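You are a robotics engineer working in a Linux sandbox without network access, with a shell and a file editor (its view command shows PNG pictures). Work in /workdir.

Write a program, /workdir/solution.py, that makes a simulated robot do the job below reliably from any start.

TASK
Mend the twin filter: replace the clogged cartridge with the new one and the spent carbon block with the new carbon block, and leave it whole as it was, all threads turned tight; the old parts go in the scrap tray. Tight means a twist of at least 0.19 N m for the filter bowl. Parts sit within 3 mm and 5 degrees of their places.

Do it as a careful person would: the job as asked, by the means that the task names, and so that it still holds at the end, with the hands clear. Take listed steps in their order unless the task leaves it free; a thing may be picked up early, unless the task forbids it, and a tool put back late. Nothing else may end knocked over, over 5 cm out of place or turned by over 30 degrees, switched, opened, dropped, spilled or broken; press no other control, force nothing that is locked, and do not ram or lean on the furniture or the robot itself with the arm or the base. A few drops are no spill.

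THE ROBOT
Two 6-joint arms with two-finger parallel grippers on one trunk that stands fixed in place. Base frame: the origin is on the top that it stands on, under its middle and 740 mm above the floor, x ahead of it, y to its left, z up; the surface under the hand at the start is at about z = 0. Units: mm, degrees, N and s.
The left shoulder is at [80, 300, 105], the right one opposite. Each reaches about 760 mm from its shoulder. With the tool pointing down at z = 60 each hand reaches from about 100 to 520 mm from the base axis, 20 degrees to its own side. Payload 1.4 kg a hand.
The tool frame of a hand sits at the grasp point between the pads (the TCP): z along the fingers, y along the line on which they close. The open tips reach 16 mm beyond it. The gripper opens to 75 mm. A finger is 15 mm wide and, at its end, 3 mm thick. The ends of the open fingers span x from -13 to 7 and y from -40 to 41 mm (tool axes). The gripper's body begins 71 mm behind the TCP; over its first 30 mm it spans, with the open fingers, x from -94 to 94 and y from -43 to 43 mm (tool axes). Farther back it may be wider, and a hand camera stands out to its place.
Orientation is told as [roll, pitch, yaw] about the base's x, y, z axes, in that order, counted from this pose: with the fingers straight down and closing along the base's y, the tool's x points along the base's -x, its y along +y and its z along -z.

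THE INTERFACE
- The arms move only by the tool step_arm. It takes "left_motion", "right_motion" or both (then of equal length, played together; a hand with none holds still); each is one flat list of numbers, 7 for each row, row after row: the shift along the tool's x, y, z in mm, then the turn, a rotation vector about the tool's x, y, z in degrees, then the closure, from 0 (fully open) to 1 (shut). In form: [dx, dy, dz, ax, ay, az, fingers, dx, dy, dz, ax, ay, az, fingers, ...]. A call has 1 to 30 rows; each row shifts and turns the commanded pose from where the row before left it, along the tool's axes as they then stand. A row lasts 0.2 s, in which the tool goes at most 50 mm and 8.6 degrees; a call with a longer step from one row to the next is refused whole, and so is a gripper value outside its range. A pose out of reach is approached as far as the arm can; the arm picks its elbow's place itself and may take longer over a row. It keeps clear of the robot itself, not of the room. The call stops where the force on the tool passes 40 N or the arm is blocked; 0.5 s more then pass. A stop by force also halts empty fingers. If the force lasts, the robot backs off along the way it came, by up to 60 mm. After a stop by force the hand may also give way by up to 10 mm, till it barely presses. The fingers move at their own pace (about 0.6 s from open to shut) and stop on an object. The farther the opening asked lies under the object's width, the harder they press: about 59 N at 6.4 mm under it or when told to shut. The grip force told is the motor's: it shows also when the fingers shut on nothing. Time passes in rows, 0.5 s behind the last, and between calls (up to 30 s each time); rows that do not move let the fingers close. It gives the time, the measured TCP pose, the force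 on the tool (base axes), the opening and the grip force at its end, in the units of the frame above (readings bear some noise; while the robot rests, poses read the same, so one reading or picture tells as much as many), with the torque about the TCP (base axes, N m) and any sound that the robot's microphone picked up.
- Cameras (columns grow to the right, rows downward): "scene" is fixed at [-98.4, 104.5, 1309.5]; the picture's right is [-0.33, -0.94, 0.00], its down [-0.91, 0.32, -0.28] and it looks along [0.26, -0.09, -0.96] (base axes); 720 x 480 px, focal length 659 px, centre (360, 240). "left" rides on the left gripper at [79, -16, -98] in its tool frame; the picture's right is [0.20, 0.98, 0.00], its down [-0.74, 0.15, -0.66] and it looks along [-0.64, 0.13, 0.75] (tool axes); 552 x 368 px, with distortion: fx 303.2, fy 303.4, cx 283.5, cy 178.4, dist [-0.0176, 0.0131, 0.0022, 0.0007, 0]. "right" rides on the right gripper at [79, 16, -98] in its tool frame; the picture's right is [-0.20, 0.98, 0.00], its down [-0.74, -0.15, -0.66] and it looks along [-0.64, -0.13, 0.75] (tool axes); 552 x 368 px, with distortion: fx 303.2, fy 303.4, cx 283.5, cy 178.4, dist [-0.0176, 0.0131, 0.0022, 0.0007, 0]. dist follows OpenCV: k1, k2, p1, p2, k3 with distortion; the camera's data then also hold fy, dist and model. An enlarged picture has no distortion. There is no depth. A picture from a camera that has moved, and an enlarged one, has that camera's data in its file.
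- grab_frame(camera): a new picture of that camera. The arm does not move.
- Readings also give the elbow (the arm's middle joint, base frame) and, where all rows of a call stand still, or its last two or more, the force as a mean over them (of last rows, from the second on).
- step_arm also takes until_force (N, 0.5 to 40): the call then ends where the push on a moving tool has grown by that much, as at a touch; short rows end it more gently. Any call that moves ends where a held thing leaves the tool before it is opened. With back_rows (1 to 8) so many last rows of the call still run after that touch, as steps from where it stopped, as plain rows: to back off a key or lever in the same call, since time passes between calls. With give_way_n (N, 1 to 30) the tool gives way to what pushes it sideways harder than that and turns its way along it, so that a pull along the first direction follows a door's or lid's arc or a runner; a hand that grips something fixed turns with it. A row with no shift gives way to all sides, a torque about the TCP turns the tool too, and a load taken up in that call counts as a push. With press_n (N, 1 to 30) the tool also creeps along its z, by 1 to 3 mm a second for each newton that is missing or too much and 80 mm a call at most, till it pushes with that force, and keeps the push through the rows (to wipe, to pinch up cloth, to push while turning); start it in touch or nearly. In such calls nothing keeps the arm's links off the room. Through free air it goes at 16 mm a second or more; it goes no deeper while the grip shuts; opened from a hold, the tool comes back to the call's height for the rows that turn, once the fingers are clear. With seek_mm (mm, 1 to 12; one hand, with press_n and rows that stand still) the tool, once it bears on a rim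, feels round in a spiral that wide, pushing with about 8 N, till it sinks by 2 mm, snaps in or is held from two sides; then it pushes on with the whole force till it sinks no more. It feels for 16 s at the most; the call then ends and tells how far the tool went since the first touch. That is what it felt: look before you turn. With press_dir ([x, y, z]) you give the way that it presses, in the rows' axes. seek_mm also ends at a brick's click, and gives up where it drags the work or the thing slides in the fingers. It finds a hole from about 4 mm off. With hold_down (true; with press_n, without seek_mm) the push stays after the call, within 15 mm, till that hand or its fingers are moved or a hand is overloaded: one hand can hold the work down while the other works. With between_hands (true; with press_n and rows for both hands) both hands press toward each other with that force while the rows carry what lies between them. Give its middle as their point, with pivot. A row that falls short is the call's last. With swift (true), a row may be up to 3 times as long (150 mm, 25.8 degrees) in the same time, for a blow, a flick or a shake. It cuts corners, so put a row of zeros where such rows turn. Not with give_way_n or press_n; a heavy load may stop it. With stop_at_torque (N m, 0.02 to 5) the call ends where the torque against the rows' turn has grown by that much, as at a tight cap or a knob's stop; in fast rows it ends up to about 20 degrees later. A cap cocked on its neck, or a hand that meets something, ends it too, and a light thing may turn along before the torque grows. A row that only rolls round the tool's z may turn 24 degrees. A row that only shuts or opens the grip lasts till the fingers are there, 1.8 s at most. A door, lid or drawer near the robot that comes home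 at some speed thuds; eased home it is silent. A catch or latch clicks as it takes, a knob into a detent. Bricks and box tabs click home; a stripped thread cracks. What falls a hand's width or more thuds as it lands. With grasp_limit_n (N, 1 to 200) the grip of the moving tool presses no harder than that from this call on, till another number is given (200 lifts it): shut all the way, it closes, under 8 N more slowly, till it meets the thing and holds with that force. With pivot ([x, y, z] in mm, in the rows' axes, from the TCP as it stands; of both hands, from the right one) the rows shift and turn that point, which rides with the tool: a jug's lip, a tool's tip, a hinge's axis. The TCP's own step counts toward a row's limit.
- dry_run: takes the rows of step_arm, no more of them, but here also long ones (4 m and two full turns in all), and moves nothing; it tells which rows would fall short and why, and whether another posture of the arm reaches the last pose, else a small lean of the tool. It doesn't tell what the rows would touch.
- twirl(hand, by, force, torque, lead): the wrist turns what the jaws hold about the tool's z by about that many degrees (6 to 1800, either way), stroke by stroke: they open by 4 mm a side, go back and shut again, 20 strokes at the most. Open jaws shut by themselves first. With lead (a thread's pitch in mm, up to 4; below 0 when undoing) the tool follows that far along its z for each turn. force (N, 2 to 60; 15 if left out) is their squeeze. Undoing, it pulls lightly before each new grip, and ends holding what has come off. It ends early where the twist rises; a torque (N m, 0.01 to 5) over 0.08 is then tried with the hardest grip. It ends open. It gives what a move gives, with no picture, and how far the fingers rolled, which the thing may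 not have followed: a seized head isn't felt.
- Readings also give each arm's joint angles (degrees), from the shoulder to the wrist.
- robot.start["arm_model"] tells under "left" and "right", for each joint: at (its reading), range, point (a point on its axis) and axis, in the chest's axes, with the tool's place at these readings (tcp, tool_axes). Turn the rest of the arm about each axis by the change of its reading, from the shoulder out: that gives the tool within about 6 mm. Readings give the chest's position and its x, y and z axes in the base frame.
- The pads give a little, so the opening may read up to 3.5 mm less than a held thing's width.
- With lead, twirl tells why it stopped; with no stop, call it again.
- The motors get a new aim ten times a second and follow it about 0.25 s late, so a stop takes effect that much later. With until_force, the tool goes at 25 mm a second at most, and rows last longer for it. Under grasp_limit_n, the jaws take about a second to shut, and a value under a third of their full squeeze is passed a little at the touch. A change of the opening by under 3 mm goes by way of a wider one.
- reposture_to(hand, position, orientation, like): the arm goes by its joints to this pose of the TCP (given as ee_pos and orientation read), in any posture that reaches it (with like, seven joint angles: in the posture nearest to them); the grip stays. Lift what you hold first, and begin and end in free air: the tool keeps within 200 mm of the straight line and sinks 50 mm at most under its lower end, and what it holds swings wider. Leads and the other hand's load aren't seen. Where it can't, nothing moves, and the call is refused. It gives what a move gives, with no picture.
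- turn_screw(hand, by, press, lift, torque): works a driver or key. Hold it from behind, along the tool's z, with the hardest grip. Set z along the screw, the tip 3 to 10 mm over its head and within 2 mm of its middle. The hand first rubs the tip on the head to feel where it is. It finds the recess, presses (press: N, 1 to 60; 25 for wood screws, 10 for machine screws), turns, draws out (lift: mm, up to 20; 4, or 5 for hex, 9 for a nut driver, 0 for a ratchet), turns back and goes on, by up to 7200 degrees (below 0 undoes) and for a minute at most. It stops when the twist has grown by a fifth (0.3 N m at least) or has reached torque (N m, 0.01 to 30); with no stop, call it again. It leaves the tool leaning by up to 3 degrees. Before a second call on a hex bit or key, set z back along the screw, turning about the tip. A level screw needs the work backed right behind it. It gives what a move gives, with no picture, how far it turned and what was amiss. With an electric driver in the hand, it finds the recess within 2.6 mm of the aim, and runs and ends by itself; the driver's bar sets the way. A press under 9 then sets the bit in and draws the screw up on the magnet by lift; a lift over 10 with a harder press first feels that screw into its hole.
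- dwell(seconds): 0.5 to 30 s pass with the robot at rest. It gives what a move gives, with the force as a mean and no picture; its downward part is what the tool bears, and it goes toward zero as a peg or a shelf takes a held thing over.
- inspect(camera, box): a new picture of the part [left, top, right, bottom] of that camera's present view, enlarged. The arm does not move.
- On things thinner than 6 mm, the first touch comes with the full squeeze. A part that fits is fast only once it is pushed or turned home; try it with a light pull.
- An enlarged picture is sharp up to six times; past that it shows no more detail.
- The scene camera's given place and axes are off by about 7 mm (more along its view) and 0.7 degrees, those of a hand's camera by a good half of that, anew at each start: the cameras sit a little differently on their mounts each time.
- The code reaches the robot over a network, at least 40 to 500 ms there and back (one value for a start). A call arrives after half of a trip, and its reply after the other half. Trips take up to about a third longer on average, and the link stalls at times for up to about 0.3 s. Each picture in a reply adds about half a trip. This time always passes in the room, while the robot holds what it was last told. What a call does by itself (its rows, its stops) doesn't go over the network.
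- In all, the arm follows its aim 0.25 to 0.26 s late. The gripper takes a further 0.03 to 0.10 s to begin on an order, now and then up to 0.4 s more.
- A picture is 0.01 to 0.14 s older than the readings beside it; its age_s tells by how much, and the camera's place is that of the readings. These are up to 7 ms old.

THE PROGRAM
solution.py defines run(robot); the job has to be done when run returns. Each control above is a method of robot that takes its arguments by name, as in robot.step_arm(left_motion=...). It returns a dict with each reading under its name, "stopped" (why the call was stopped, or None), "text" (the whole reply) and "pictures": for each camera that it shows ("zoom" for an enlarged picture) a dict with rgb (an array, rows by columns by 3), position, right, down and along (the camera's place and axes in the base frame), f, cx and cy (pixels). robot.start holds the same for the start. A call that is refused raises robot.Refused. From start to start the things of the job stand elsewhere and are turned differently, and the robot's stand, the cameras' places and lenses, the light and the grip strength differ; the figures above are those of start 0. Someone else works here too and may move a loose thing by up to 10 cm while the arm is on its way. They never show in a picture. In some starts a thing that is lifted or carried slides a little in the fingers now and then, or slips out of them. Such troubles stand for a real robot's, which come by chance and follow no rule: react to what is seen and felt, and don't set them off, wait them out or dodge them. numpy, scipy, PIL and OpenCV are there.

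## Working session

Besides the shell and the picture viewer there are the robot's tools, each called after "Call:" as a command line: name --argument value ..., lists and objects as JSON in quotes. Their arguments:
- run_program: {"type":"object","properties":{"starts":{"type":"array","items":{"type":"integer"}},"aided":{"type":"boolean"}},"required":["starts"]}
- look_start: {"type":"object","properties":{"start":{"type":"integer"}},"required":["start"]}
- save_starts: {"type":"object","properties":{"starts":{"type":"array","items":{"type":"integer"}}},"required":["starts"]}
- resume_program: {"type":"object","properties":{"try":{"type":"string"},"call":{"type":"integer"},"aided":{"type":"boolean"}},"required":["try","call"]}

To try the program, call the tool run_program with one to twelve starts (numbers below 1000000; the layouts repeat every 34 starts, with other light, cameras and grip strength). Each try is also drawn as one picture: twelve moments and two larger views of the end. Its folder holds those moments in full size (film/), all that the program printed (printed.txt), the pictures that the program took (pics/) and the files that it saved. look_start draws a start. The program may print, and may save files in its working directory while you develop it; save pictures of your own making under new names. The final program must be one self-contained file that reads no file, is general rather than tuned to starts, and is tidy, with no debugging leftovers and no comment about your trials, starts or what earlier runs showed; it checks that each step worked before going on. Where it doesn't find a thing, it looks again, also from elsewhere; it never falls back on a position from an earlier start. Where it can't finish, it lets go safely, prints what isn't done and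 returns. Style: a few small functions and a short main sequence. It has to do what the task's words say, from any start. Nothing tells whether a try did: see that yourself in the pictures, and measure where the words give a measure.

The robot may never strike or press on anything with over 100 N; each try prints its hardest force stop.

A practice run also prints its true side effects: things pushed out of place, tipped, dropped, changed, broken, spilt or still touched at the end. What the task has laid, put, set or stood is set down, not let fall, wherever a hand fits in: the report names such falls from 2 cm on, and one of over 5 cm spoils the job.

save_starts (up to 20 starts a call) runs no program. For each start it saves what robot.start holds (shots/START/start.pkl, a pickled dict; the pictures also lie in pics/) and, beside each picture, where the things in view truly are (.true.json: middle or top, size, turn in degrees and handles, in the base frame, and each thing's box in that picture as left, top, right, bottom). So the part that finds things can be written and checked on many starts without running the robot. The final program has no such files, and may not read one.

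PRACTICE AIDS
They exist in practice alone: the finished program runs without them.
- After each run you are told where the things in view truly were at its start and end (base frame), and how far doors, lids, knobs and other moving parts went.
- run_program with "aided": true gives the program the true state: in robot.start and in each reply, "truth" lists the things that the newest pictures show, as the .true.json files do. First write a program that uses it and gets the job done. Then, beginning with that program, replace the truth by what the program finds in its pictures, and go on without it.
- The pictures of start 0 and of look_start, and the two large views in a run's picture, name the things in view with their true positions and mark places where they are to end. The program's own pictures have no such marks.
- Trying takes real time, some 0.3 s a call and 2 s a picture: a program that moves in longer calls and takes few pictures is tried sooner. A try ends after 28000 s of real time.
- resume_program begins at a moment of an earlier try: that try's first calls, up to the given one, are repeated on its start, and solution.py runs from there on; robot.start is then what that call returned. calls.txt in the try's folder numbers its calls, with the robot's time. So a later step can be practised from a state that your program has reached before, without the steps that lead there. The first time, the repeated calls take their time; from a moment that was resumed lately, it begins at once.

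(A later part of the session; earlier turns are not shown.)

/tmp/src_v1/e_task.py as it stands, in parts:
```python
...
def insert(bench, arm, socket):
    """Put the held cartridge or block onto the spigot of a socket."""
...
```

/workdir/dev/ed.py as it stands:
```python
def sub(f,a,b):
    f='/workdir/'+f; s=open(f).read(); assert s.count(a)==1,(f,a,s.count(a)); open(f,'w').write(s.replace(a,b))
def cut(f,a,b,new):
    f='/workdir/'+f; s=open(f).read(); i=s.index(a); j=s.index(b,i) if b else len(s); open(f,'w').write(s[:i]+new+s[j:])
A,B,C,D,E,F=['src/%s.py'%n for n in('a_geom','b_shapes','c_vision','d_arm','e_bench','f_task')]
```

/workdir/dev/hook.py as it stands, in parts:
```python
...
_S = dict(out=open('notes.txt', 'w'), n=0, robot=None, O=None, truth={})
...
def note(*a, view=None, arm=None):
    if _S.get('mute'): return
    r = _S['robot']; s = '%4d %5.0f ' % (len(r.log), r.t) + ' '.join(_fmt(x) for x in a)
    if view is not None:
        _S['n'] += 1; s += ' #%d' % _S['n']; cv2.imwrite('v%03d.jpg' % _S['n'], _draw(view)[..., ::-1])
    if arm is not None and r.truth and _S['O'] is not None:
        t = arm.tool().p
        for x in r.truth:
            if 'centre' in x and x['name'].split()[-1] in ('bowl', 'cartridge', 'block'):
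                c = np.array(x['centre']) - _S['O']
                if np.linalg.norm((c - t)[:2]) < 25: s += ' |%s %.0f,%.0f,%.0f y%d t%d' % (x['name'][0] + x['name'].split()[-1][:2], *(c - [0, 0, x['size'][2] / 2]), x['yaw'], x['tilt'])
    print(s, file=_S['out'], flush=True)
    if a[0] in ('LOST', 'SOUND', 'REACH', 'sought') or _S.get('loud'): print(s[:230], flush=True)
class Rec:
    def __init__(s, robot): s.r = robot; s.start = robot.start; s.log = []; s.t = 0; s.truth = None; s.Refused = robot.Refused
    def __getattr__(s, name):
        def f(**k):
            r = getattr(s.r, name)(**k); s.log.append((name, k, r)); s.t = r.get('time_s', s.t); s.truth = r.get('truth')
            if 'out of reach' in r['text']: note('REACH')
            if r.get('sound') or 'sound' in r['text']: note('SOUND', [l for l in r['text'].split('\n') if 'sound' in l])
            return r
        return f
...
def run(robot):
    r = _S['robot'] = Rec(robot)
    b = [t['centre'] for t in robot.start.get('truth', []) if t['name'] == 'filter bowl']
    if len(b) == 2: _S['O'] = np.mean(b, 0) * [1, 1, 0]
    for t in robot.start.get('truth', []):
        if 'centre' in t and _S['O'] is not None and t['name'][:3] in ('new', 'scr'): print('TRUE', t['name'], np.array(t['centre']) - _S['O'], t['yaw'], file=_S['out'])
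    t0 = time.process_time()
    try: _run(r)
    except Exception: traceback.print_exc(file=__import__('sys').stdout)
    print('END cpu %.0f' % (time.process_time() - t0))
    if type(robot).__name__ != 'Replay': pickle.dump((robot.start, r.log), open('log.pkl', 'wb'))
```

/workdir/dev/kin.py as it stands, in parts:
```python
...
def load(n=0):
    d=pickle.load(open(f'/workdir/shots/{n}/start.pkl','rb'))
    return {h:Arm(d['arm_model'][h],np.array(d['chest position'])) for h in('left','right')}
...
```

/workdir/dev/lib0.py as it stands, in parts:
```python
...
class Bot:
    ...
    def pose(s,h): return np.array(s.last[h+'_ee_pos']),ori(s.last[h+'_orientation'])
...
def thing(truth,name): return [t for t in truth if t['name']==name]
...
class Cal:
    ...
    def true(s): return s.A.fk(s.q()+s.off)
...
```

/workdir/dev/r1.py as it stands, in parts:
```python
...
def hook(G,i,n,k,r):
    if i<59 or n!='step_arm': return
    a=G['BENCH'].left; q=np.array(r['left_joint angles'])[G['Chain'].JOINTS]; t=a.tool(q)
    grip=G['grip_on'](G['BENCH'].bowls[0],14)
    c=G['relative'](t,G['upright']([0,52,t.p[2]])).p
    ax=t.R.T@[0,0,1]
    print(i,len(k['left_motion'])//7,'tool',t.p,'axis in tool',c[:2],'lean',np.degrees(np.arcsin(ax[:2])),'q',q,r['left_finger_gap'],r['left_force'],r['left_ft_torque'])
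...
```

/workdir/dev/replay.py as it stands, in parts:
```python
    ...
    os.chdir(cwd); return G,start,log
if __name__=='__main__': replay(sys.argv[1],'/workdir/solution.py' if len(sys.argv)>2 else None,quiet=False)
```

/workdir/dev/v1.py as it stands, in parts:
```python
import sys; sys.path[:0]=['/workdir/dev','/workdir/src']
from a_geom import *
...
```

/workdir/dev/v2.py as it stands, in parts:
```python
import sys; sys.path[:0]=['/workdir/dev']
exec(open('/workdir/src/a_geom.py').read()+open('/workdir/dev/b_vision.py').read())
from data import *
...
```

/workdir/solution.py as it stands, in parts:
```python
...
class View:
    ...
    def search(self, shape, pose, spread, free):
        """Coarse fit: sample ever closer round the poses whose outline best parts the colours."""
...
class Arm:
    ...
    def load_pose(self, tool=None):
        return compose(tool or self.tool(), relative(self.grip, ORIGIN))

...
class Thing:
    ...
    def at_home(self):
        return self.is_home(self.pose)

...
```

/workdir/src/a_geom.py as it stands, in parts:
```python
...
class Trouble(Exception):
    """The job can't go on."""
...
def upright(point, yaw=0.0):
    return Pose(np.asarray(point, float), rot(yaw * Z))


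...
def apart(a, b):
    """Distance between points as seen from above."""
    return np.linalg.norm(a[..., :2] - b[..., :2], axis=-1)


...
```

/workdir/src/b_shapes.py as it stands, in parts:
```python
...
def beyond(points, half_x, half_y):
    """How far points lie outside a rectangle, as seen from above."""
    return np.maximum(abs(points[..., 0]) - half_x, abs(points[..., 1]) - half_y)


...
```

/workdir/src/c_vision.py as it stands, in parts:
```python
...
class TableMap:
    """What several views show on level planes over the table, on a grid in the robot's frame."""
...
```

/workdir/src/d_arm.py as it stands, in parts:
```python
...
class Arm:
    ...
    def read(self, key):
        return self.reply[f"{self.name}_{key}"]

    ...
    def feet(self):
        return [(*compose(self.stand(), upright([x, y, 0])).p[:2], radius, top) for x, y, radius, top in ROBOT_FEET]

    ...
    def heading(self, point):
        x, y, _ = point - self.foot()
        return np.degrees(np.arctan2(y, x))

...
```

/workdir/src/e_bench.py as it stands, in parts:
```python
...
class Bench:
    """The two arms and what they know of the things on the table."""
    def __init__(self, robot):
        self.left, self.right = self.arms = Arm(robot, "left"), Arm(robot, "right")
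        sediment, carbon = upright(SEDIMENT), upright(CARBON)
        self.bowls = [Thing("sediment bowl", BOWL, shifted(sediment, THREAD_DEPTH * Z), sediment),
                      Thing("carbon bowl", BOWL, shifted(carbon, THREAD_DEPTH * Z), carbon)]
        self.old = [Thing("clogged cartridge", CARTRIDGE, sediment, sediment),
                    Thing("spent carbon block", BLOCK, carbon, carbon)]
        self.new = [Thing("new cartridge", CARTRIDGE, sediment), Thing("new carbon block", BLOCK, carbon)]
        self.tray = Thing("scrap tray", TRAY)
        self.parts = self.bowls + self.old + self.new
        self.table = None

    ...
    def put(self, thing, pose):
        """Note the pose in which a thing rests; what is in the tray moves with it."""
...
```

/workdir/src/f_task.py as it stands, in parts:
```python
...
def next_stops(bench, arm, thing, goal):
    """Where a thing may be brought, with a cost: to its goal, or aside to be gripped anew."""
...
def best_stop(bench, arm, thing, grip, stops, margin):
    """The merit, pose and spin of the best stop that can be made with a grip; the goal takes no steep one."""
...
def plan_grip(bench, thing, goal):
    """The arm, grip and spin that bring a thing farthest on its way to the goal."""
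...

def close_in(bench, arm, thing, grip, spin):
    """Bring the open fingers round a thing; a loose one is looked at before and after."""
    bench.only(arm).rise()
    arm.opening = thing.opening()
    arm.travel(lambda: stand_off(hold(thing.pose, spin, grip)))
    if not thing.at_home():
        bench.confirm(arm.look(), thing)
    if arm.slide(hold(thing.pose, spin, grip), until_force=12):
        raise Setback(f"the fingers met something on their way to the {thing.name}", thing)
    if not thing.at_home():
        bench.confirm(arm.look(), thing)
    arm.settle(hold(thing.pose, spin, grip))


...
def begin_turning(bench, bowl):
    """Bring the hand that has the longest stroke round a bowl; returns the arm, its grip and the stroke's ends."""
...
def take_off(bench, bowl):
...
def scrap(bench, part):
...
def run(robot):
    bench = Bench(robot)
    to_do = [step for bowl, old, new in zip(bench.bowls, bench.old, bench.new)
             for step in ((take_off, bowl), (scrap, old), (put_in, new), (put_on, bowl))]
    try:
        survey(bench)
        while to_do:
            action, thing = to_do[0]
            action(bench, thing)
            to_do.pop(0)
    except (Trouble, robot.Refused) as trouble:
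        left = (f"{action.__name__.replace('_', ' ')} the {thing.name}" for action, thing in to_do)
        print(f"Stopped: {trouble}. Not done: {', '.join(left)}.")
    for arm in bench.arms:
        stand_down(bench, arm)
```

```bash
cd /workdir; cat > dev/plant.py <<'EOF'
"""offline planning test"""
import pickle,numpy as np,os,sys,json,time,types
os.environ['OMP_NUM_THREADS']='1'
G={'__name__':'s'}; exec(''.join(open('/workdir/src/'+f).read() for f in sorted(os.listdir('/workdir/src')) if f.endswith('.py')),G)
NOTES=[]
G['note']=lambda *a,**k: NOTES.append(a)
globals().update({k:v for k,v in G.items() if not k.startswith('__')})
np.set_printoptions(precision=0,suppress=True,linewidth=200)
def make(k):
    s=pickle.load(open(f'/workdir/shots/{k}/start.pkl','rb'))
    T=[t for c in('scene','left','right') for t in json.load(open(f'/workdir/shots/{k}/pics/000_{c}.true.json'))['things']]
    O=np.mean(sorted({tuple(t['centre']) for t in T if t['name']=='filter bowl'}),0)*[1,1,0]
    T={t['name']:t for t in T}
    b=Bench(types.SimpleNamespace(start=s))
    for a in b.arms: a.given_stand=upright(-O)
    b.tray.pose=upright((T['scrap tray']['centre']-O)*[1,1,0],T['scrap tray']['yaw'])
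    for t in b.new: t.pose=upright((T[t.name]['centre']-O)*[1,1,0]) if t.name in T else upright([-150,-150,0])
    pts=TableMap.GRID-O
    room=np.minimum.reduce([beyond(pts,50,122),170-pts[...,0],pts[...,1]+500,330-TableMap.GRID[...,1],TableMap.GRID[...,0]-20]+[apart(pts,np.array(f))-f[2] for f in b.right.feet()])
    b.table=types.SimpleNamespace(points=pts,bare_room=room)
    return b,O
def turning(b,bowl):
    G['close_in']=lambda *a:None
    arm,grip,low,high=begin_turning(b,bowl); return arm,grip,'%s L%d %d..%d'%(arm.name[0],np.degrees(np.arccos(-grip.R[2,2])),*(np.array([low,high])-arm.heading(bowl.pose.p)))
def move(b,thing,goal,arm=None,grip=None):
    out=[]
    for n in range(5):
        if arm is None:
            arm,grip,spin=plan_grip(b,thing,goal); p=NOTES[-1]; out.append('%s L%d d%d (%.0f %.0f)'%(p[2][0],*p[3:7]))
        thing.pose=None
        stops=next_stops(b,arm,thing,goal); m,stop,spin=best_stop(b,arm,thing,grip,stops,0)
        if stop is None: raise Trouble('no stop')
        b.put(thing,stop); arm=None
        if stop is stops[0][1]: return ' > '.join(out)
        out.append('aside%s'%stop.p)
    raise Trouble('loop '+' > '.join(out))
def tray_goal(b,part):
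    got=[]; G['carry']=lambda b,t,g,d: got.append(g()); scrap(b,part); return got[0]
def park_goal(b,part):
    got=[]; G['carry']=lambda b,t,g,d: got.append(g()); take_off(b,part); return got[0]
def job(k):
    b,O=make(k); t0=time.process_time(); s='%2d %s'%(k,O[:2])
    try:
        for bowl,old,new in zip(b.bowls,b.old,b.new):
            arm,grip,txt=turning(b,bowl); g=park_goal(b,bowl); s+='\n    %s park%s %s'%(txt,g.p[:2],move(b,bowl,g,arm,grip))
            s+=' | old '+move(b,old,tray_goal(b,old)); s+=' | new '+move(b,new,new.home); s+=' | bowl '+move(b,bowl,bowl.home)
    except Trouble as e: s+=' TROUBLE %s'%e
    return s+'  cpu %.0f'%(time.process_time()-t0)
if __name__=='__main__':
    from multiprocessing import Pool
    print('\n'.join(Pool().map(job,sorted(map(int,os.listdir('/workdir/shots'))))))
EOF
nproc; time python dev/plant.py
```

```text
2
 0 [310.  70.]
    l L14 -100..100 park[-126.   34.]  | old r L18 d31 (18 17) | new l L14 d31 (18 18) | bowl l L14 d31 (18 18)
    l L21 -89..90 park[-126.   18.]  | old r L14 d31 (15 15) | new l L14 d31 (18 18) | bowl l L18 d31 (18 18)  cpu 9
 1 [260.  20.]
    l L14 -100..100 park[-128.   52.]  | old r L14 d31 (18 18) | new l L14 d31 (18 18) | bowl l L14 d31 (18 18)
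    r L14 -100..99 park[-128.  -52.]  | old r L14 d31 (15 16) | new l L14 d31 (15 18) | bowl l L18 d31 (18 18)  cpu 10
 2 [260.  20.]
    l L14 -99..100 park[-128.   52.]  | old r L14 d31 (18 18) | new r L22 d31 (17 17) | bowl l L14 d31 (18 18)
    r L14 -100..100 park[-128.  -52.]  | old r L14 d31 (15 15) | new l L14 d31 (17 18) | bowl l L18 d31 (18 18)  cpu 9
 3 [360. -30.]
    l L21 -85..85 park[-128.   50.]  | old r L14 d31 (18 18) | new r L14 d31 (16 18) | bowl l L22 d31 (17 17)
    r L21 -95..95 park[-128.  -54.]  | old r L14 d31 (15 17) | new l L30 d31 (-3 17) | bowl r L22 d31 (17 14)  cpu 9
 4 [360.  20.]
    l L21 -90..90 park[  0. 200.]  | old r L18 d31 (18 18) | new l L14 d31 (18 18) | bowl l L18 d31 (18 18)
    r L21 -85..85 park[-128.  -52.]  | old r L14 d31 (14 16) | new l L14 d31 (18 18) | bowl l L26 d31 (17 17)  cpu 9
 5 [310.  70.]
    l L14 -100..100 park[-126.   34.]  | old r L18 d31 (18 18) | new l L14 d31 (18 18) | bowl l L14 d31 (18 18)
    l L21 -90..90 park[-126.  -54.]  | old r L14 d31 (15 16) | new l L14 d31 (18 18) | bowl l L18 d31 (18 18)  cpu 9
 6 [360.  70.]
    l L14 -100..100 park[-128.   50.]  | old r L22 d31 (17 17) | new l L14 d31 (18 18) | bowl l L18 d31 (18 18)
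    l L21 -84..85 park[-128.  -54.]  | old r L14 d31 (13 16) | new l L14 d31 (15 18) | bowl l L22 d31 (17 17)  cpu 9
 7 [260.  70.]
    l L14 -100..100 park[-128.   14.]  | old r L14 d31 (18 18) | new l L8 d31 (3 17) | bowl l L14 d31 (18 18)
    l L14 -100..100 park[-128.   14.]  | old r L14 d31 (15 17) | new l L14 d31 (18 18) | bowl l L18 d31 (18 18)  cpu 8
 8 [310.  70.]
    l L14 -100..100 park[-126.   34.]  | old r L18 d31 (18 18) | new l L14 d31 (18 18) | bowl l L14 d31 (18 18)
    l L21 -89..90 park[-126.  -30.]  | old r L14 d31 (15 17) | new l L14 d31 (18 18) | bowl l L18 d31 (18 18)  cpu 9
 9 [360.  70.]
    l L14 -100..100 park[-236.    6.]  | old r L22 d31 (17 17) | new l L14 d31 (18 18) | bowl l L18 d31 (18 18)
    l L21 -85..85 park[-128.   70.]  | old r L14 d31 (13 16) | new l L14 d31 (18 18) | bowl l L22 d31 (17 17)  cpu 9
10 [310.  70.]
    l L14 -100..100 park[-190.    6.]  | old r L18 d31 (18 14) | new l L18 d31 (13 18) | bowl l L14 d31 (18 18)
    l L21 -90..90 park[-126.  -30.]  | old r L14 d31 (15 17) | new l L14 d31 (18 18) | bowl l L18 d31 (18 18)  cpu 9
11 [310.  70.]
    l L14 -100..100 park[-126.   34.]  | old r L18 d31 (18 18) | new l L8 d31 (4 17) | bowl l L14 d31 (18 18)
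    l L21 -90..90 park[-126.   10.]  | old r L14 d31 (15 17) | new l L14 d31 (11 18) | bowl l L18 d31 (18 18)  cpu 10
12 [310.  20.]
    l L14 -100..100 park[-126.   52.]  | old r L14 d31 (18 16) | new l L18 d31 (16 18) | bowl l L18 d31 (18 18)
    r L21 -95..95 park[-126.  -52.]  | old r L14 d31 (14 16) | new r L8 d31 (17 15) | bowl l L22 d31 (17 17)  cpu 10
13 [260.  70.]
    l L14 -100..100 park[ 28. 190.]  | old r L14 d31 (18 18) | new l L14 d31 (16 18) | bowl l L14 d31 (18 18)
    l L14 -100..100 park[-128.  -14.]  | old r L14 d31 (15 14) | new l L14 d31 (18 18) | bowl l L18 d31 (18 18)  cpu 8
14 [260.  70.]
    l L14 -99..100 park[-128.   10.]  | old r L14 d31 (18 18) | new r L14 d31 (16 18) | bowl l L14 d31 (18 18)
    l L14 -100..100 park[-128.  -50.]  | old r L14 d31 (15 16) | new l L14 d31 (18 18) | bowl l L18 d31 (18 18)  cpu 10
16 [360. -30.]
    l L21 -85..85 park[-128.   50.]  | old r L14 d31 (18 18) | new l L14 d31 (18 18) | bowl l L22 d31 (17 17)
    r L21 -95..95 park[-128.  -54.]  | old r L14 d31 (15 16) | new r L14 d31 (18 15) | bowl r L22 d31 (17 14)  cpu 9
17 [310.  70.]
    l L14 -100..100 park[ -2. 190.]  | old r L18 d31 (18 18) | new l L14 d31 (18 18) | bowl l L14 d31 (18 18)
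    l L21 -90..90 park[-194. -134.]  | old r L14 d31 (15 17) | new l L14 d31 (18 18) | bowl l L18 d31 (18 18)  cpu 9
18 [260.  20.]
    l L14 -100..100 park[-128.   52.]  | old r L14 d31 (18 12) | new l L22 d31 (17 17) | bowl l L14 d31 (18 18)
    r L14 -100..100 park[-128.  -52.]  | old r L14 d31 (15 16) | new l L14 d31 (15 18) | bowl l L18 d31 (18 18)  cpu 9
19 [310.  70.]
    l L14 -100..100 park[-174.  -66.]  | old r L18 d31 (18 18) | new l L14 d31 (18 18) | bowl l L14 d31 (18 18)
    l L21 -89..90 park[-126.  -54.]  | old r L14 d31 (15 16) | new l L14 d31 (18 18) | bowl l L18 d31 (18 18)  cpu 8
20 [360.  70.]
    l L14 -99..100 park[-128.   50.]  | old r L22 d31 (17 17) | new r L22 d31 (17 17) | bowl l L18 d31 (18 18)
    l L21 -85..85 park[-128.  -54.]  | old r L14 d31 (13 16) | new r L14 d31 (18 13) | bowl l L22 d31 (17 17)  cpu 10
21 [360.  70.]
    l L14 -99..100 park[-128.   50.]  | old r L22 d31 (17 17) | new l L14 d31 (18 18) | bowl l L18 d31 (18 18)
    l L21 -85..85 park[-128.  -54.]  | old r L14 d31 (13 17) | new l L18 d31 (18 17) | bowl l L22 d31 (17 17)  cpu 10
22 [260.  20.]
    l L14 -100..100 park[ 16. 200.]  | old l L14 d31 (18 18) | new r L30 d31 (13 17) | bowl l L14 d31 (18 18)
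    r L14 -100..100 park[-128.   -4.]  | old l L14 d31 (18 15) | new r L14 d31 (17 15) | bowl l L18 d31 (18 18)  cpu 8
23 [310.  70.]
    l L14 -100..100 park[-126.   50.]  | old r L18 d31 (18 14) | new l L14 d31 (18 18) | bowl l L14 d31 (18 18)
    l L21 -90..90 park[-126.   50.]  | old r L14 d31 (15 16) | new l L14 d31 (18 18) | bowl l L18 d31 (17 18)  cpu 9
24 [310.  70.]
    l L14 -100..100 park[ -2. 190.]  | old r L18 d31 (18 18) | new l L14 d31 (15 18) | bowl l L14 d31 (18 18)
    l L21 -90..90 park[ -2. 190.]  | old r L14 d31 (15 16) | new l L14 d31 (18 18) | bowl l L18 d31 (18 18)  cpu 9
25 [310.  20.]
    l L14 -100..100 park[-126.   84.]  | old r L14 d31 (18 18) | new l L14 d31 (18 18) | bowl l L18 d31 (18 18)
    r L21 -95..95 park[-126.  -52.]  | old r L14 d31 (14 15) | new l L18 d31 (14 18) | bowl l L22 d31 (17 17)  cpu 9
26 [310.  70.]
    l L14 -100..100 park[-126.   34.]  | old r L18 d31 (18 18) | new r L22 d31 (17 17) | bowl l L14 d31 (18 18)
    l L21 -90..90 park[-126.  -54.]  | old r L14 d31 (15 17) | new l L14 d31 (16 18) | bowl l L18 d31 (18 18)  cpu 10
27 [310.  70.]
    l L14 -100..100 park[-126.   34.]  | old r L18 d31 (18 18) | new l L22 d31 (4 17) | bowl l L14 d31 (18 18)
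    l L21 -90..90 park[-126.  -54.]  | old r L14 d31 (15 16) | new l L18 d31 (18 18) | bowl l L18 d31 (18 18)  cpu 11
28 [360.  20.]
    l L21 -90..90 park[-128.   52.]  | old r L18 d31 (18 16) | new l L14 d31 (16 18) | bowl l L18 d31 (18 18)
    r L21 -85..85 park[-128.  -52.]  | old r L14 d31 (14 18) | new l L14 d31 (17 18) | bowl l L26 d31 (17 17)  cpu 9
29 [360. -30.]
    l L21 -85..85 park[-128.   50.]  | old r L14 d31 (18 18) | new r L14 d31 (16 18) | bowl l L22 d31 (17 17)
    r L21 -95..95 park[-128.   42.]  | old r L18 d31 (15 17) | new r L14 d31 (18 15) | bowl r L22 d31 (17 14)  cpu 9
30 [310.  70.]
    l L14 -100..100 park[-186. -134.]  | old r L18 d31 (18 18) | new l L14 d31 (18 18) | bowl l L14 d31 (18 18)
    l L21 -90..90 park[-126.  -54.]  | old r L14 d31 (15 16) | new r L14 d31 (18 15) | bowl l L18 d31 (18 18)  cpu 9
31 [310.  70.]
    l L14 -99..100 park[-126.   34.]  | old r L18 d31 (18 17) | new r L18 d31 (13 18) | bowl l L14 d31 (18 18)
    l L21 -90..90 park[-126.  -54.]  | old r L14 d31 (15 16) | new l L14 d31 (17 18) | bowl l L18 d31 (18 18)  cpu 10
32 [360.  70.]
    l L14 -100..100 park[-128.   50.]  | old r L22 d31 (17 17) | new l L18 d31 (18 18) | bowl l L18 d31 (18 18)
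    l L21 -85..85 park[-128.  -30.]  | old r L14 d31 (13 17) | new l L14 d31 (18 18) | bowl l L22 d31 (17 17)  cpu 10
33 [360.  20.]
    l L21 -90..90 park[-128.  124.]  | old r L18 d31 (18 18) | new l L35 d31 (8 16) | bowl l L18 d31 (18 18)
    r L21 -85..85 park[-172. -100.]  | old r L14 d31 (14 16) | new l L14 d31 (18 18) | bowl l L26 d31 (17 17)  cpu 9
real	2m47.373s
user	5m4.732s
sys	0m0.329s
```

```bash
cd /workdir; python - <<'EOF'
import sys; sys.path.insert(0,'dev')
from ed import *
H='dev/hook.py'
sub(H,"if a[0] in ('LOST', 'SOUND', 'REACH', 'sought')","if a[0] in ('SETBACK', 'SOUND', 'REACH', 'SOUGHT', 'SLID', 'DROP') or (_S.get('upset') and a[0] in ('PLAN', 'SPOT'))")
sub(H,"    print(s, file=_S['out'], flush=True)\n","    print(s, file=_S['out'], flush=True)\n    if a[0] == 'SETBACK': _S['upset'] = True\n    if a[0] == 'strokes': _S['upset'] = False\n")
sub(H,"            r = getattr(s.r, name)(**k);","            if HARNESS and name == 'step_arm': k = _harness(k)\n            r = getattr(s.r, name)(**k);")
sub(H,"class Rec:",'''import os, re
HARNESS = False
_binit = Bench.__init__
def _bi(self, robot): _S['bench'] = self; _binit(self, robot)
Bench.__init__ = _bi
def _harness(k):
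    """Opens the fingers for a moment during some carries."""
    if 'plan' not in _S:
        m = re.search(r'start(\\d+)', os.getcwd()); rng = np.random.default_rng(int(m.group(1)) if m else 0)
        _S['plan'] = {(int(c), 0): int(rng.integers(1, 24)) for c in rng.choice(HARNESS[1], HARNESS[0], replace=False)}; _S['rows'] = {}; print('HARNESS', _S['plan'], os.getcwd())
    b = _S['bench']; arm = next((a for a in b.arms if a.load and a.name + '_motion' in k), None)
    if not arm: return k
    i = b.parts.index(arm.load); side = i % 2
    c = 4 * side + (1 if 2 <= i < 4 else 2 if i >= 4 else 3 if b.new[side].at_home() else 0)
    rows = np.array(k[arm.name + '_motion']).reshape(-1, 7)
    if (c, 0) not in _S['plan'] or not rows[:, :6].any(): return k
    done = _S['rows'].get(c, 0); _S['rows'][c] = done + len(rows); at = _S['plan'][c, 0] - done
    if at >= len(rows): return k
    del _S['plan'][c, 0]
    rows = np.vstack([rows[:at + 2], np.tile([0, 0, 0, 0, 0, 0, 1], (8, 1))])[-30:]
    rows[-10:-6, 6] = 1 - (2 * arm.load.kind.radius + 8) / 75
    note('DROP', arm.load.name, arm.load_pose().p)
    return {**{a: v for a, v in k.items() if a not in ('until_force',)}, arm.name + '_motion': [float(x) for x in rows.ravel()]}
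class Rec:''')
EOF
cat > build.sh <<'EOF'
#!/bin/bash
cd /workdir
if [ "$1" = final ]; then cat src/[a-z]_*.py | grep -v '# DEV$' > solution.py; else cat src/[a-z]_*.py dev/hook.py > solution.py; fi
if [ "$1" = drop ]; then echo "HARNESS = $2" >> solution.py; fi
python -m py_compile solution.py
EOF
./build.sh
```

```text
(no output)
```

Call:
run_program --starts '[7,9,38,10]' --aided true

```text
start 7: the program ran to its end; ended at 694 s after 396 calls; force stops 0; side effects: none; picture: runs/021_start7/film.png
truly, at the start (base frame, mm): new cartridge middle [344.0, 15.0, 46.0], turned 143.0 degrees; new carbon block middle [148.0, -36.0, 46.0], turned -137.0 degrees; filter bowl middle [260.0, 122.0, 80.0], turned -90.0 degrees; filter bowl middle [260.0, 18.0, 80.0], turned -90.0 degrees; clogged cartridge middle [260.0, 122.0, 74.0], turned -90.0 degrees; spent carbon block middle [260.0, 18.0, 74.0], turned -90.0 degrees; scrap top [301.0, -148.0, 4.0], turned 177.0 degrees; scrap tray middle [301.0, -148.0, 15.0], turned 177.0 degrees; cross screwdriver middle [385.0, 490.0, 15.0], turned -90.0 degrees; twin filter leaflet middle [563.0, 61.0, 133.0], turned -88.0 degrees; bare marble slab middle [250.0, 550.0, 16.0], turned -90.0 degrees; finished plate stand middle [570.0, 610.0, 64.0], turned -90.0 degrees
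truly, at the end (base frame, mm): new cartridge middle [260.0, 122.0, 74.0], turned 86.0 degrees; new carbon block middle [260.0, 18.0, 74.0], turned -116.0 degrees; filter bowl middle [260.0, 122.0, 80.0], turned -108.0 degrees; filter bowl middle [260.0, 18.0, 80.0], turned -111.0 degrees; clogged cartridge middle [340.0, -151.0, 50.0], turned -127.0 degrees; spent carbon block middle [265.0, -144.0, 50.0], turned -173.0 degrees; cross screwdriver middle [385.0, 490.0, 15.0], turned -90.0 degrees; scrap tray middle [301.0, -148.0, 15.0], turned 177.0 degrees; bare marble slab middle [250.0, 550.0, 16.0], turned -90.0 degrees; twin filter leaflet middle [563.0, 61.0, 133.0], turned -88.0 degrees; finished plate stand middle [570.0, 610.0, 64.0], turned -90.0 degrees
 276   498 SLID 58.84 108.00 [  0.2   0.3 -28.9  -0.5  -1.7  -0.1] |sbl 5,-45,136 y-91 t11
END cpu 30

start 9: the program ran to its end; ended at 673 s after 392 calls; force stops 0; side effects: none; picture: runs/021_start9/film.png
truly, at the start (base frame, mm): new cartridge middle [245.0, 110.0, 46.0], turned 141.0 degrees; new carbon block middle [230.0, 19.0, 46.0], turned -53.0 degrees; filter bowl middle [360.0, 122.0, 80.0], turned -90.0 degrees; filter bowl middle [360.0, 18.0, 80.0], turned -90.0 degrees; clogged cartridge middle [360.0, 122.0, 74.0], turned -90.0 degrees; spent carbon block middle [360.0, 18.0, 74.0], turned -90.0 degrees; scrap top [352.0, -239.0, 4.0], turned -93.0 degrees; scrap tray middle [352.0, -239.0, 15.0], turned -93.0 degrees; cross screwdriver middle [485.0, 490.0, 15.0], turned -90.0 degrees; bare marble slab middle [350.0, 550.0, 16.0], turned -90.0 degrees; twin filter leaflet middle [582.0, -14.0, 133.0], turned -100.0 degrees; finished plate stand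 middle [670.0, 610.0, 64.0], turned -90.0 degrees
truly, at the end (base frame, mm): new cartridge middle [360.0, 122.0, 74.0], turned 142.0 degrees; new carbon block middle [360.0, 18.0, 74.0], turned -37.0 degrees; filter bowl middle [360.0, 122.0, 80.0], turned -110.0 degrees; filter bowl middle [360.0, 18.0, 80.0], turned 167.0 degrees; clogged cartridge middle [358.0, -200.0, 50.0], turned -124.0 degrees; spent carbon block middle [350.0, -279.0, 50.0], turned 179.0 degrees; scrap top [352.0, -239.0, 4.0], turned -93.0 degrees; scrap tray middle [352.0, -239.0, 15.0], turned -93.0 degrees; cross screwdriver middle [485.0, 490.0, 15.0], turned -90.0 degrees; bare marble slab middle [350.0, 550.0, 16.0], turned -90.0 degrees; twin filter leaflet middle [582.0, -14.0, 133.0], turned -100.0 degrees
 164   260 SLID 108.41 137.38 [ -5.8  -0.4 -40.1  -0.3   4.   -0.1] |fbo -59,172,123 y-92 t1
END cpu 31

start 38: the program ran to its end; ended at 699 s after 444 calls; force stops 0; side effects: none; picture: runs/021_start38/film.png
truly, at the start (base frame, mm): new cartridge middle [244.0, 65.0, 46.0], turned 174.0 degrees; new carbon block middle [130.0, -107.0, 46.0], turned -139.0 degrees; filter bowl middle [360.0, 72.0, 80.0], turned -90.0 degrees; filter bowl middle [360.0, -32.0, 80.0], turned -90.0 degrees; clogged cartridge middle [360.0, 72.0, 74.0], turned -90.0 degrees; spent carbon block middle [360.0, -32.0, 74.0], turned -90.0 degrees; scrap top [418.0, -279.0, 4.0], turned -83.0 degrees; scrap tray middle [418.0, -279.0, 15.0], turned -83.0 degrees; cross screwdriver middle [485.0, 440.0, 15.0], turned -90.0 degrees; bare marble slab middle [350.0, 500.0, 16.0], turned -90.0 degrees; twin filter leaflet middle [642.0, 11.0, 133.0], turned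 -94.0 degrees; finished plate stand middle [670.0, 560.0, 64.0], turned -90.0 degrees; cutlery beaker middle [15.0, 475.0, 43.0], turned -92.0 degrees
truly, at the end (base frame, mm): new cartridge middle [360.0, 72.0, 74.0], turned -171.0 degrees; new carbon block middle [360.0, -32.0, 74.0], turned -106.0 degrees; filter bowl middle [360.0, 72.0, 80.0], turned -114.0 degrees; filter bowl middle [360.0, -32.0, 80.0], turned -41.0 degrees; clogged cartridge middle [421.0, -321.0, 50.0], turned -144.0 degrees; spent carbon block middle [410.0, -240.0, 50.0], turned 162.0 degrees; scrap top [418.0, -279.0, 4.0], turned -83.0 degrees; scrap tray middle [418.0, -279.0, 15.0], turned -83.0 degrees; bare marble slab middle [350.0, 500.0, 16.0], turned -90.0 degrees; cross screwdriver middle [485.0, 440.0, 15.0], turned -90.0 degrees; cutlery beaker middle [15.0, 475.0, 43.0], turned -92.0 degrees
 114   182 SETBACK the scrap tray has moved
 133   200 PLAN new cartridge left 14 31 18.00 18.00 -52.74 [ 0. 52. 28.] [0. 0. 1.]
 160   232 PLAN sediment bowl left 18 31 17.73 17.73 -26.08 [ 0.  52.  34.5] [0. 0. 1.]
 233   357 REACH
 342   531 SETBACK the carbon bowl is not in its place
 366   560 SPOT scrap tray 0.67 [  58.9 -300.8   13.9] [0. 0. 1.]
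 366   560 SPOT clogged cartridge 0.70 [  62.4 -343.6   49.3] [0. 0. 1.]
 366   560 SPOT spent carbon block 0.72 [  50.6 -261.4   50.9] [0. 0. 1.]
 366   560 SPOT carbon bowl 0.75 [-116.7   12.4   51.1] [0. 0. 1.]
 366   560 PLAN carbon bowl left 26 31 17.20 16.79 -56.18 [  0.  -52.   34.5] [0. 0. 1.]
END cpu 34

start 10: the program ran to its end; ended at 622 s after 396 calls; force stops 0; side effects: none; picture: runs/021_start10/film.png
truly, at the start (base frame, mm): new cartridge middle [215.0, 3.0, 46.0], turned 155.0 degrees; filter bowl middle [310.0, 122.0, 80.0], turned -90.0 degrees; filter bowl middle [310.0, 18.0, 80.0], turned -90.0 degrees; clogged cartridge middle [310.0, 122.0, 74.0], turned -90.0 degrees; spent carbon block middle [310.0, 18.0, 74.0], turned -90.0 degrees; scrap top [386.0, -164.0, 4.0], turned 71.0 degrees; scrap tray middle [386.0, -164.0, 15.0], turned 71.0 degrees; cross screwdriver middle [435.0, 490.0, 15.0], turned -90.0 degrees; bare marble slab middle [300.0, 550.0, 16.0], turned -90.0 degrees; twin filter leaflet middle [603.0, -9.0, 133.0], turned -90.0 degrees; finished plate stand middle [620.0, 610.0, 64.0], turned -90.0 degrees
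truly, at the end (base frame, mm): new cartridge middle [310.0, 122.0, 74.0], turned 141.0 degrees; new carbon block middle [310.0, 18.0, 74.0], turned -40.0 degrees; filter bowl middle [310.0, 122.0, 80.0], turned -112.0 degrees; filter bowl middle [310.0, 18.0, 80.0], turned -111.0 degrees; clogged cartridge middle [402.0, -128.0, 50.0], turned -78.0 degrees; spent carbon block middle [373.0, -201.0, 50.0], turned -155.0 degrees; scrap tray middle [386.0, -164.0, 15.0], turned 71.0 degrees; bare marble slab middle [300.0, 550.0, 16.0], turned -90.0 degrees; twin filter leaflet middle [603.0, -9.0, 133.0], turned -90.0 degrees
 390   615 REACH
END cpu 30
```

```bash
cd /workdir; grep -v -E " (learn|fit|guess|held|squeeze|verify) " runs/021_start9/notes.txt | cut -c1-190 | tail -90
```

```text
  28    38 left errors [-0.1  0.5  0.9  1.3  0.5 -1.7  0.  14.3 -2.1  0.7  0.3 -0.9 -0.4  1.1  0.2  3.3 -0.3  0.3 -0.2]
  57    74 right errors [  0.2   1.    0.9  -2.7   1.2  -2.8   0.  -15.7   0.7   6.7  -0.3  -0.2   0.8   4.8   0.7   7.9   0.2  -0.4   0.4]
  57    74 SPOT scrap tray 0.87 [  -7.  -310.7   16.3] [0. 0. 1.]
  57    74 SPOT new cartridge 0.79 [-115.2   40.5   46.6] [0. 0. 1.]
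  57    74 SPOT new carbon block 0.79 [-130.3  -49.9   46.5] [0. 0. 1.]
  57    74 strokes left 14.00 [-100.  100.    0.]
  66    97 stroke 199.57 -4.84 [-0.6, 0.3, -2.2] [0.06, 0.15, -0.06] |fbo 0,52,30 y109 t0 |cca 0,52,28 y-90 t0
  70   112 stroke 200.15 -3.17 [-4.8, 2.8, -1.0] [-0.39, -0.64, -0.06] |fbo 0,52,32 y-51 t0 |cca 0,52,28 y-90 t0
  74   127 stroke 200.13 -1.50 [-4.4, 3.8, -4.2] [-0.62, -0.61, -0.03] |fbo 0,52,34 y149 t0 |cca 0,52,28 y-90 t0
  78   142 stroke 199.63 0.00 [-0.5, 0.5, -0.9] [0.02, 0.02, -0.04] |fbo 0,51,35 y-11 t0 |cca 0,52,28 y-90 t0
  79   144 pull 14.61 [-2.1, 0.7, -1.6] |fbo 1,50,50 y-11 t0 |cca 0,52,28 y-90 t0
  81   149 stop sediment bowl 18.00 [-59.2 172.9   0. ] [0. 0. 1.] -13.56
  91   160 stage 20 [-1.1  0.1 20. ] |fbo -61,172,20 y-94 t1
  92   162 left stopped  the force on the tool changed by as much as was asked [-0.7, 0.0, 2.7] [0.0, 0.04, -0.06]
  92   162 lowered [ 0.8 -1.3  0.6] [-0.7, 0.0, 2.7] |fbo -59,172,1 y-93 t1
  96   166 PLAN clogged cartridge right 22 31 17.47 17.47 53.77 [  -4.5 -270.8    4. ] [0. 0. 1.]
 103   183 stop clogged cartridge 17.47 [  -4.5 -270.8    4. ] [0. 0. 1.] 17.88
 114   196 stage 20 [-0.3  0.1 19.6] |cca -5,-270,22 y-124 t1
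 115   198 lowered [3.4 1.1 2.2] [0.9, 0.1, 3.4] |cca -1,-270,4 y-124 t0
 119   202 PLAN new cartridge left 14 31 18.00 17.68 -46.77 [ 0. 52. 28.] [0. 0. 1.]
 133   222 stop new cartridge 17.00 [ 0. 52. 28.] [0. 0. 1.] 313.80
 144   234 stage 26 [ 0.1  0.8 25.6] |nca 0,53,53 y142 t1
 145   236 lowered [ 0.7 -0.6  0.5] [0.3, -0.5, 5.1] |nca 0,52,28 y142 t1
 149   240 PLAN sediment bowl left 14 31 18.00 18.00 -13.78 [ 0.  52.  34.5] [0. 0. 1.]
 161   258 stop sediment bowl 17.98 [ 0.  52.  34.5] [0. 0. 1.] -31.20
 164   260 SLID 108.41 137.38 [ -5.8  -0.4 -40.1  -0.3   4.   -0.1] |fbo -59,172,123 y-92 t1
 174   272 stage 92 [ 0.4  0.3 91.3] |nca 0,52,28 y142 t0 |fbo -1,52,126 y-109 t0
 176   274 stage 72 [-0.3  0.3 72.3] |nca 0,52,28 y142 t0 |fbo -1,52,107 y-109 t1
 177   278 lowered [ 1.3 -1.5  0.3] [1.2, -0.3, 4.0] |nca 0,52,28 y142 t0 |fbo 0,52,35 y-109 t0
 181   282 strokes left 14.00 [-100.  100.    0.]
 192   305 stroke -199.81 -1.67 [-3.6, 1.0, -0.2] [-0.11, -0.21, 0.04] |nca 0,52,28 y142 t0 |fbo 0,52,33 y51 t0
 196   320 stroke -199.72 -3.33 [-3.3, 1.3, 0.4] [-0.17, -0.42, 0.01] |nca 0,52,28 y142 t0 |fbo 0,52,31 y-148 t0
 200   335 stroke -199.65 -4.99 [-4.9, 1.6, 0.1] [-0.29, -0.71, 0.05] |nca 0,52,28 y142 t0 |fbo 0,52,30 y12 t0
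 204   352 left stopped  the torque grew by the amount asked [1.7, -0.4, 0.2] [0.02, 0.1, -0.22]
 204   352 stroke -111.78 -5.92 [1.7, -0.4, 0.2] [0.02, 0.1, -0.22] |nca 0,52,28 y142 t0 |fbo 0,52,29 y-99 t0
 205   352 twist [-0.02, 0.08, 0.13] -43.29 |nca 0,52,28 y142 t0 |fbo 0,52,29 y-99 t0
 206   353 twist [0.04, 0.14, 0.28] -43.51 |nca 0,52,28 y142 t0 |fbo 0,52,29 y-100 t0
 207   354 twist [0.15, -0.01, 0.29] -44.55 |nca 0,52,28 y142 t0 |fbo 0,52,29 y-101 t0
 208   355 twist [0.07, 0.12, 0.31] -45.98 |nca 0,52,28 y142 t0 |fbo 0,52,29 y-102 t0
 209   356 twist [0.15, 0.14, 0.38] -47.43 |nca 0,52,28 y142 t0 |fbo 0,52,29 y-103 t0
 210   357 twist [0.1, 0.13, 0.34] -48.95 |nca 0,52,28 y142 t0 |fbo 0,52,29 y-105 t0
 214   365 left stopped  the torque grew by the amount asked [0.1, -0.2, -0.2] [0.13, 0.23, -0.25]
 214   365 stroke -1.31 -5.94 [0.1, -0.2, -0.2] [0.13, 0.23, -0.25] |nca 0,52,28 y142 t0 |fbo 0,52,29 y-107 t0
 215   366 twist [-0.02, 0.06, 0.02] 67.40 |nca 0,52,28 y142 t0 |fbo 0,52,29 y-107 t0
 216   367 twist [0.04, 0.1, 0.32] 67.00 |nca 0,52,28 y142 t0 |fbo 0,52,29 y-107 t0
 217   368 twist [-0.12, -0.45, 0.35] 66.23 |nca 0,52,28 y142 t0 |fbo 0,52,29 y-108 t0
 218   369 twist [0.14, 0.09, 0.37] 64.77 |nca 0,52,28 y142 t0 |fbo 0,52,29 y-109 t0
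 219   370 twist [-0.02, -0.07, 0.49] 63.98 |nca 0,52,28 y142 t0 |fbo 0,52,29 y-110 t0
 223   374 strokes left 22.00 [-90.  90. 345.]
 232   397 stroke 180.22 -5.00 [-3.7, 5.1, -3.3] [-0.32, -0.43, -0.02] |fbo 0,-52,30 y90 t0 |sbl 0,-52,28 y-90 t0
 236   411 stroke 180.05 -3.50 [-3.5, 3.9, -4.2] [-0.31, -0.4, -0.05] |fbo 0,-52,32 y-89 t0 |sbl 0,-52,28 y-90 t0
 240   424 stroke 179.95 -2.00 [-4.4, 5.3, -2.9] [-0.41, -0.47, -0.03] |fbo 0,-52,33 y92 t0 |sbl 0,-52,28 y-90 t0
 244   438 stroke 179.66 -0.50 [-1.6, 2.5, -1.4] [-0.04, -0.01, 0.0] |fbo 0,-52,35 y-88 t0 |sbl 0,-52,28 y-90 t0
 245   440 pull 15.93 [-3.2, 2.7, -2.1] |fbo 0,-52,50 y-87 t0 |sbl 0,-52,28 y-90 t0
 247   445 stop carbon bowl 17.47 [ 68.8 169.8   0. ] [0. 0. 1.] -9.33
 259   458 stage 20 [-0.2 -0.  19.7] |fbo 67,170,19 y-143 t1
 260   460 lowered [ 1.7 -0.2  1.1] [0.1, -0.1, 2.7] |fbo 69,170,1 y-143 t1
 264   464 PLAN spent carbon block right 14 31 12.86 17.21 90.78 [  -9.7 -350.7    4. ] [0. 0. 1.]
 273   481 stop spent carbon block 17.05 [  -9.7 -350.7    4. ] [0. 0. 1.] 3.49
 285   496 stage 20 [-0.2  0.  19.5] |sbl -11,-349,23 y179 t0
 286   498 right stopped  the force on the tool changed by as much as was asked [0.0, -0.2, 0.5] [0.03, 0.01, -0.01]
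 286   498 lowered [-0.2  0.   1.2] [0.0, -0.2, 0.5] |sbl -11,-349,4 y179 t0
 290   502 PLAN new carbon block left 14 31 18.00 18.00 -59.83 [  0. -52.  28.] [0. 0. 1.]
 301   519 stop new carbon block 17.98 [  0. -52.  28.] [0. 0. 1.] -43.87
 314   533 stage 26 [-0.3  0.7 27.5] |nbl -2,-50,54 y-37 t0
 315   535 lowered [ 1.5 -0.6  1.3] [1.3, -1.0, 1.9] |nbl 0,-52,28 y-37 t1
 319   539 PLAN carbon bowl left 22 31 17.47 16.87 -9.22 [  0.  -52.   34.5] [0. 0. 1.]
 330   556 stop carbon bowl 16.86 [  0.  -52.   34.5] [0. 0. 1.] 301.13
 340   567 stage 92 [-0.7  0.5 91.7] |nbl 0,-52,28 y-37 t0 |fbo 0,-49,125 y168 t1
 341   568 stage 72 [-0.2  0.3 72.1] |nbl 0,-52,28 y-37 t0 |fbo 0,-50,105 y168 t1
 342   572 left stopped  the force on the tool changed by as much as was asked [0.8, 0.0, 1.7] [0.05, 0.09, 0.01]
 342   572 lowered [ 0.6 -1.8  3.8] [0.8, 0.0, 1.7] |nbl 0,-52,28 y-37 t0 |fbo 1,-51,38 y168 t1
 343   574 lowered [ 1.4 -1.6  3.7] [1.2, -0.3, 7.1] |nbl 0,-52,28 y-37 t0 |fbo 1,-51,38 y168 t2
 347   578 strokes left 22.00 [-85.  85. 345.]
 356   598 stroke -169.71 -1.41 [-4.4, 2.0, -0.8] [-0.37, -0.22, 0.1] |nbl 0,-52,28 y-37 t0 |fbo 0,-52,33 y-2 t0
 360   611 stroke -169.63 -2.83 [-2.0, 1.3, 0.0] [-0.11, 0.06, 0.05] |nbl 0,-52,28 y-37 t0 |fbo 0,-52,32 y-172 t0
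 364   624 stroke -169.91 -4.24 [-2.3, 2.3, -0.4] [-0.3, -0.06, 0.01] |nbl 0,-52,28 y-37 t0 |fbo 0,-52,30 y18 t0
 368   638 stroke -169.17 -5.65 [0.9, -0.4, 0.7] [0.37, 0.6, 0.03] |nbl 0,-52,28 y-37 t0 |fbo 0,-52,29 y-151 t0
 372   649 left stopped  the torque grew by the amount asked [0.9, 1.7, -1.5] [-0.08, 0.03, -0.19]
 372   649 stroke -30.50 -5.91 [0.9, 1.7, -1.5] [-0.08, 0.03, -0.19] |nbl 0,-52,28 y-37 t0 |fbo 0,-52,29 y178 t0
 373   650 twist [-0.02, 0.07, 0.12] 10.43 |nbl 0,-52,28 y-37 t0 |fbo 0,-52,29 y178 t0
 374   651 twist [-0.27, -0.02, 0.3] 9.85 |nbl 0,-52,28 y-37 t0 |fbo 0,-52,29 y178 t0
 375   652 twist [0.25, 0.27, 0.27] 8.40 |nbl 0,-52,28 y-37 t0 |fbo 0,-52,29 y176 t0
 376   653 twist [-0.05, -0.03, 0.34] 7.02 |nbl 0,-52,28 y-37 t0 |fbo 0,-52,29 y175 t0
 377   654 twist [-0.09, -0.05, 0.38] 5.44 |nbl 0,-52,28 y-37 t0 |fbo 0,-52,29 y173 t0
 378   655 twist [-0.23, -0.21, 0.38] 4.16 |nbl 0,-52,28 y-37 t0 |fbo 0,-52,29 y172 t0
 382   661 left stopped  the torque grew by the amount asked [-0.3, -0.2, 0.1] [0.1, 0.05, -0.07]
 382   661 stroke -4.49 -5.95 [-0.3, -0.2, 0.1] [0.1, 0.05, -0.07] |nbl 0,-52,28 y-37 t0 |fbo 0,-52,29 y168 t0
 383   662 twist [0.17, 0.17, 0.32] 36.56 |nbl 0,-52,28 y-37 t0 |fbo 0,-52,29 y167 t0
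 384   663 twist [0.47, 0.35, 0.59] 36.27 |nbl 0,-52,28 y-37 t0 |fbo 0,-52,29 y167 t0
```

```bash
cd /workdir; grep -v -E " (learn|fit|guess|held|squeeze|verify) " runs/021_start38/notes.txt | cut -c1-190 | tail -32; grep -B6 -A12 SLID runs/021_start7/notes.txt | cut -c1-190
```

```text
 307   488 PLAN new carbon block left 14 31 18.00 18.00 -81.08 [  0. -52.  28.] [0. 0. 1.]
 320   507 stop new carbon block 17.99 [  0. -52.  28.] [0. 0. 1.] -48.30
 332   519 stage 26 [ 0.2  0.4 26.2] |nbl -1,-49,54 y-106 t1
 333   521 lowered [ 0.4 -2.1  1.3] [0.9, -0.1, 2.2] |nbl -1,-51,29 y-106 t2
 337   525 PLAN carbon bowl left 26 31 17.20 16.79 -63.62 [  0.  -52.   34.5] [0. 0. 1.]
 342   531 SETBACK the carbon bowl is not in its place
 366   560 SPOT scrap tray 0.67 [  58.9 -300.8   13.9] [0. 0. 1.]
 366   560 SPOT clogged cartridge 0.70 [  62.4 -343.6   49.3] [0. 0. 1.]
 366   560 SPOT spent carbon block 0.72 [  50.6 -261.4   50.9] [0. 0. 1.]
 366   560 SPOT carbon bowl 0.75 [-116.7   12.4   51.1] [0. 0. 1.]
 366   560 PLAN carbon bowl left 26 31 17.20 16.79 -56.18 [  0.  -52.   34.5] [0. 0. 1.]
 379   580 stop carbon bowl 16.73 [  0.  -52.   34.5] [0. 0. 1.] 296.70
 390   590 stage 92 [ 0.3 -0.4 92.5] |nbl 0,-52,28 y-106 t0 |fbo -1,-50,126 y-41 t1
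 393   593 stage 72 [ 0.7 -0.2 72.6] |nbl 0,-52,28 y-106 t0 |fbo 0,-50,106 y-41 t1
 394   596 lowered [ 0.5 -3.1  0.7] [0.3, -0.9, 1.5] |nbl 0,-52,28 y-106 t0 |fbo 0,-52,35 y-41 t0
 398   600 strokes right 22.00 [-80.  80. 330.]
 408   624 stroke -159.42 -1.33 [0.0, 1.4, 0.0] [-0.23, 0.0, 0.0] |nbl 0,-52,28 y-106 t0 |fbo 0,-52,33 y160 t0
 412   636 stroke -159.63 -2.66 [-3.4, -3.4, 0.0] [0.1, -0.36, 0.03] |nbl 0,-52,28 y-106 t0 |fbo 0,-52,32 y0 t0
 416   649 stroke -158.42 -3.98 [2.3, 1.8, 0.6] [-0.69, 0.73, 0.08] |nbl 0,-52,28 y-106 t0 |fbo 0,-52,31 y-158 t0
 420   662 stroke -158.91 -5.30 [0.8, -0.1, 0.4] [-0.55, 0.28, 0.06] |nbl 0,-52,28 y-106 t0 |fbo 0,-52,29 y43 t0
 424   675 right stopped  the torque grew by the amount asked [0.1, -0.6, 0.3] [0.16, -0.02, -0.1]
 424   675 stroke -74.32 -5.92 [0.1, -0.6, 0.3] [0.16, -0.02, -0.1] |nbl 0,-52,28 y-106 t0 |fbo 0,-52,29 y-32 t0
 425   676 twist [0.11, -0.01, 0.21] 46.87 |nbl 0,-52,28 y-106 t0 |fbo 0,-52,29 y-32 t0
 426   677 twist [0.06, -0.12, 0.31] 46.11 |nbl 0,-52,28 y-106 t0 |fbo 0,-52,29 y-32 t0
 427   678 twist [0.12, -0.19, 0.32] 45.01 |nbl 0,-52,28 y-106 t0 |fbo 0,-52,29 y-33 t0
 428   678 twist [0.16, -0.25, 0.3] 43.62 |nbl 0,-52,28 y-106 t0 |fbo 0,-52,29 y-35 t0
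 429   679 twist [0.06, -0.21, 0.34] 42.32 |nbl 0,-52,28 y-106 t0 |fbo 0,-52,29 y-36 t0
 430   680 twist [0.12, -0.15, 0.32] 40.77 |nbl 0,-52,28 y-106 t0 |fbo 0,-52,29 y-38 t0
 434   687 right stopped  the torque grew by the amount asked [0.4, -0.5, -2.1] [0.13, 0.02, -0.21]
 434   687 stroke -3.08 -5.95 [0.4, -0.5, -2.1] [0.13, 0.02, -0.21] |nbl 0,-52,28 y-106 t0 |fbo 0,-52,29 y-41 t0
 435   687 twist [-0.15, 0.28, 0.31] 117.78 |nbl 0,-52,28 y-106 t0 |fbo 0,-52,29 y-41 t0
 436   688 twist [-0.46, 0.73, 0.65] 117.50 |nbl 0,-52,28 y-106 t0 |fbo 0,-52,29 y-41 t0
 264   476 fit carbon bowl 4 99.88 133.00 [ 1.1 -0.3 -0.1] #114
 264   476 fit carbon bowl 14 101.41 134.00 [ 1.1 -0.3 -0.1] #115
 264   476 PLAN spent carbon block right 14 31 15.00 17.00 103.89 [   3.3 -216.5    4. ] [0. 0. 1.]
 272   494 squeeze 39.80 57.30 [-1.0, 0.1, 0.7]
 273   495 stop spent carbon block 17.00 [   3.3 -216.5    4. ] [0. 0. 1.] 383.04
 276   498 held spent carbon block 27.09 126.00 [ 1.7  0.1 -2.1  0.  -0.3  0. ] #116
 276   498 SLID 58.84 108.00 [  0.2   0.3 -28.9  -0.5  -1.7  -0.1] |sbl 5,-45,136 y-91 t11
 280   503 held spent carbon block 66.70 108.00 [-0.  -0.  -0.4  0.1  0.1  0. ] #117
 283   506 held spent carbon block 56.55 106.00 [ 0.1  0.2 -4.3  0.2 -0.6  0. ] #118
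 283   506 fit scrap tray 4 75.05 79.13 [-1.4 -0.5 -0.7] #119
 283   506 fit scrap tray 14 75.29 79.08 [-1.5 -0.5 -0.7] #120
 287   511 stage 20 [-0.4 -1.2 19.3] |sbl 3,-216,21 y-173 t2
 288   513 right stopped  the force on the tool changed by as much as was asked [-0.7, -0.8, -0.8] [0.0, -0.01, -0.01]
 288   513 lowered [1.9 1.8 2.3] [-0.7, -0.8, -0.8] |sbl 6,-214,4 y-173 t1
 292   517 fit spent carbon block 4 36.82 79.00 [ 0.1 -0.1 -1. ] #121
 292   517 fit spent carbon block 14 35.98 79.00 [ 0.  -0.1 -0.9] #122
 292   517 PLAN new carbon block left 14 31 18.00 18.00 -76.32 [  0. -52.  28.] [0. 0. 1.]
 298   528 fit new carbon block 4 67.45 93.00 [-2.9  2.   0. ] #123
 298   528 fit new carbon block 14 67.83 93.00 [-2.9  2.1  0.1] #124
```

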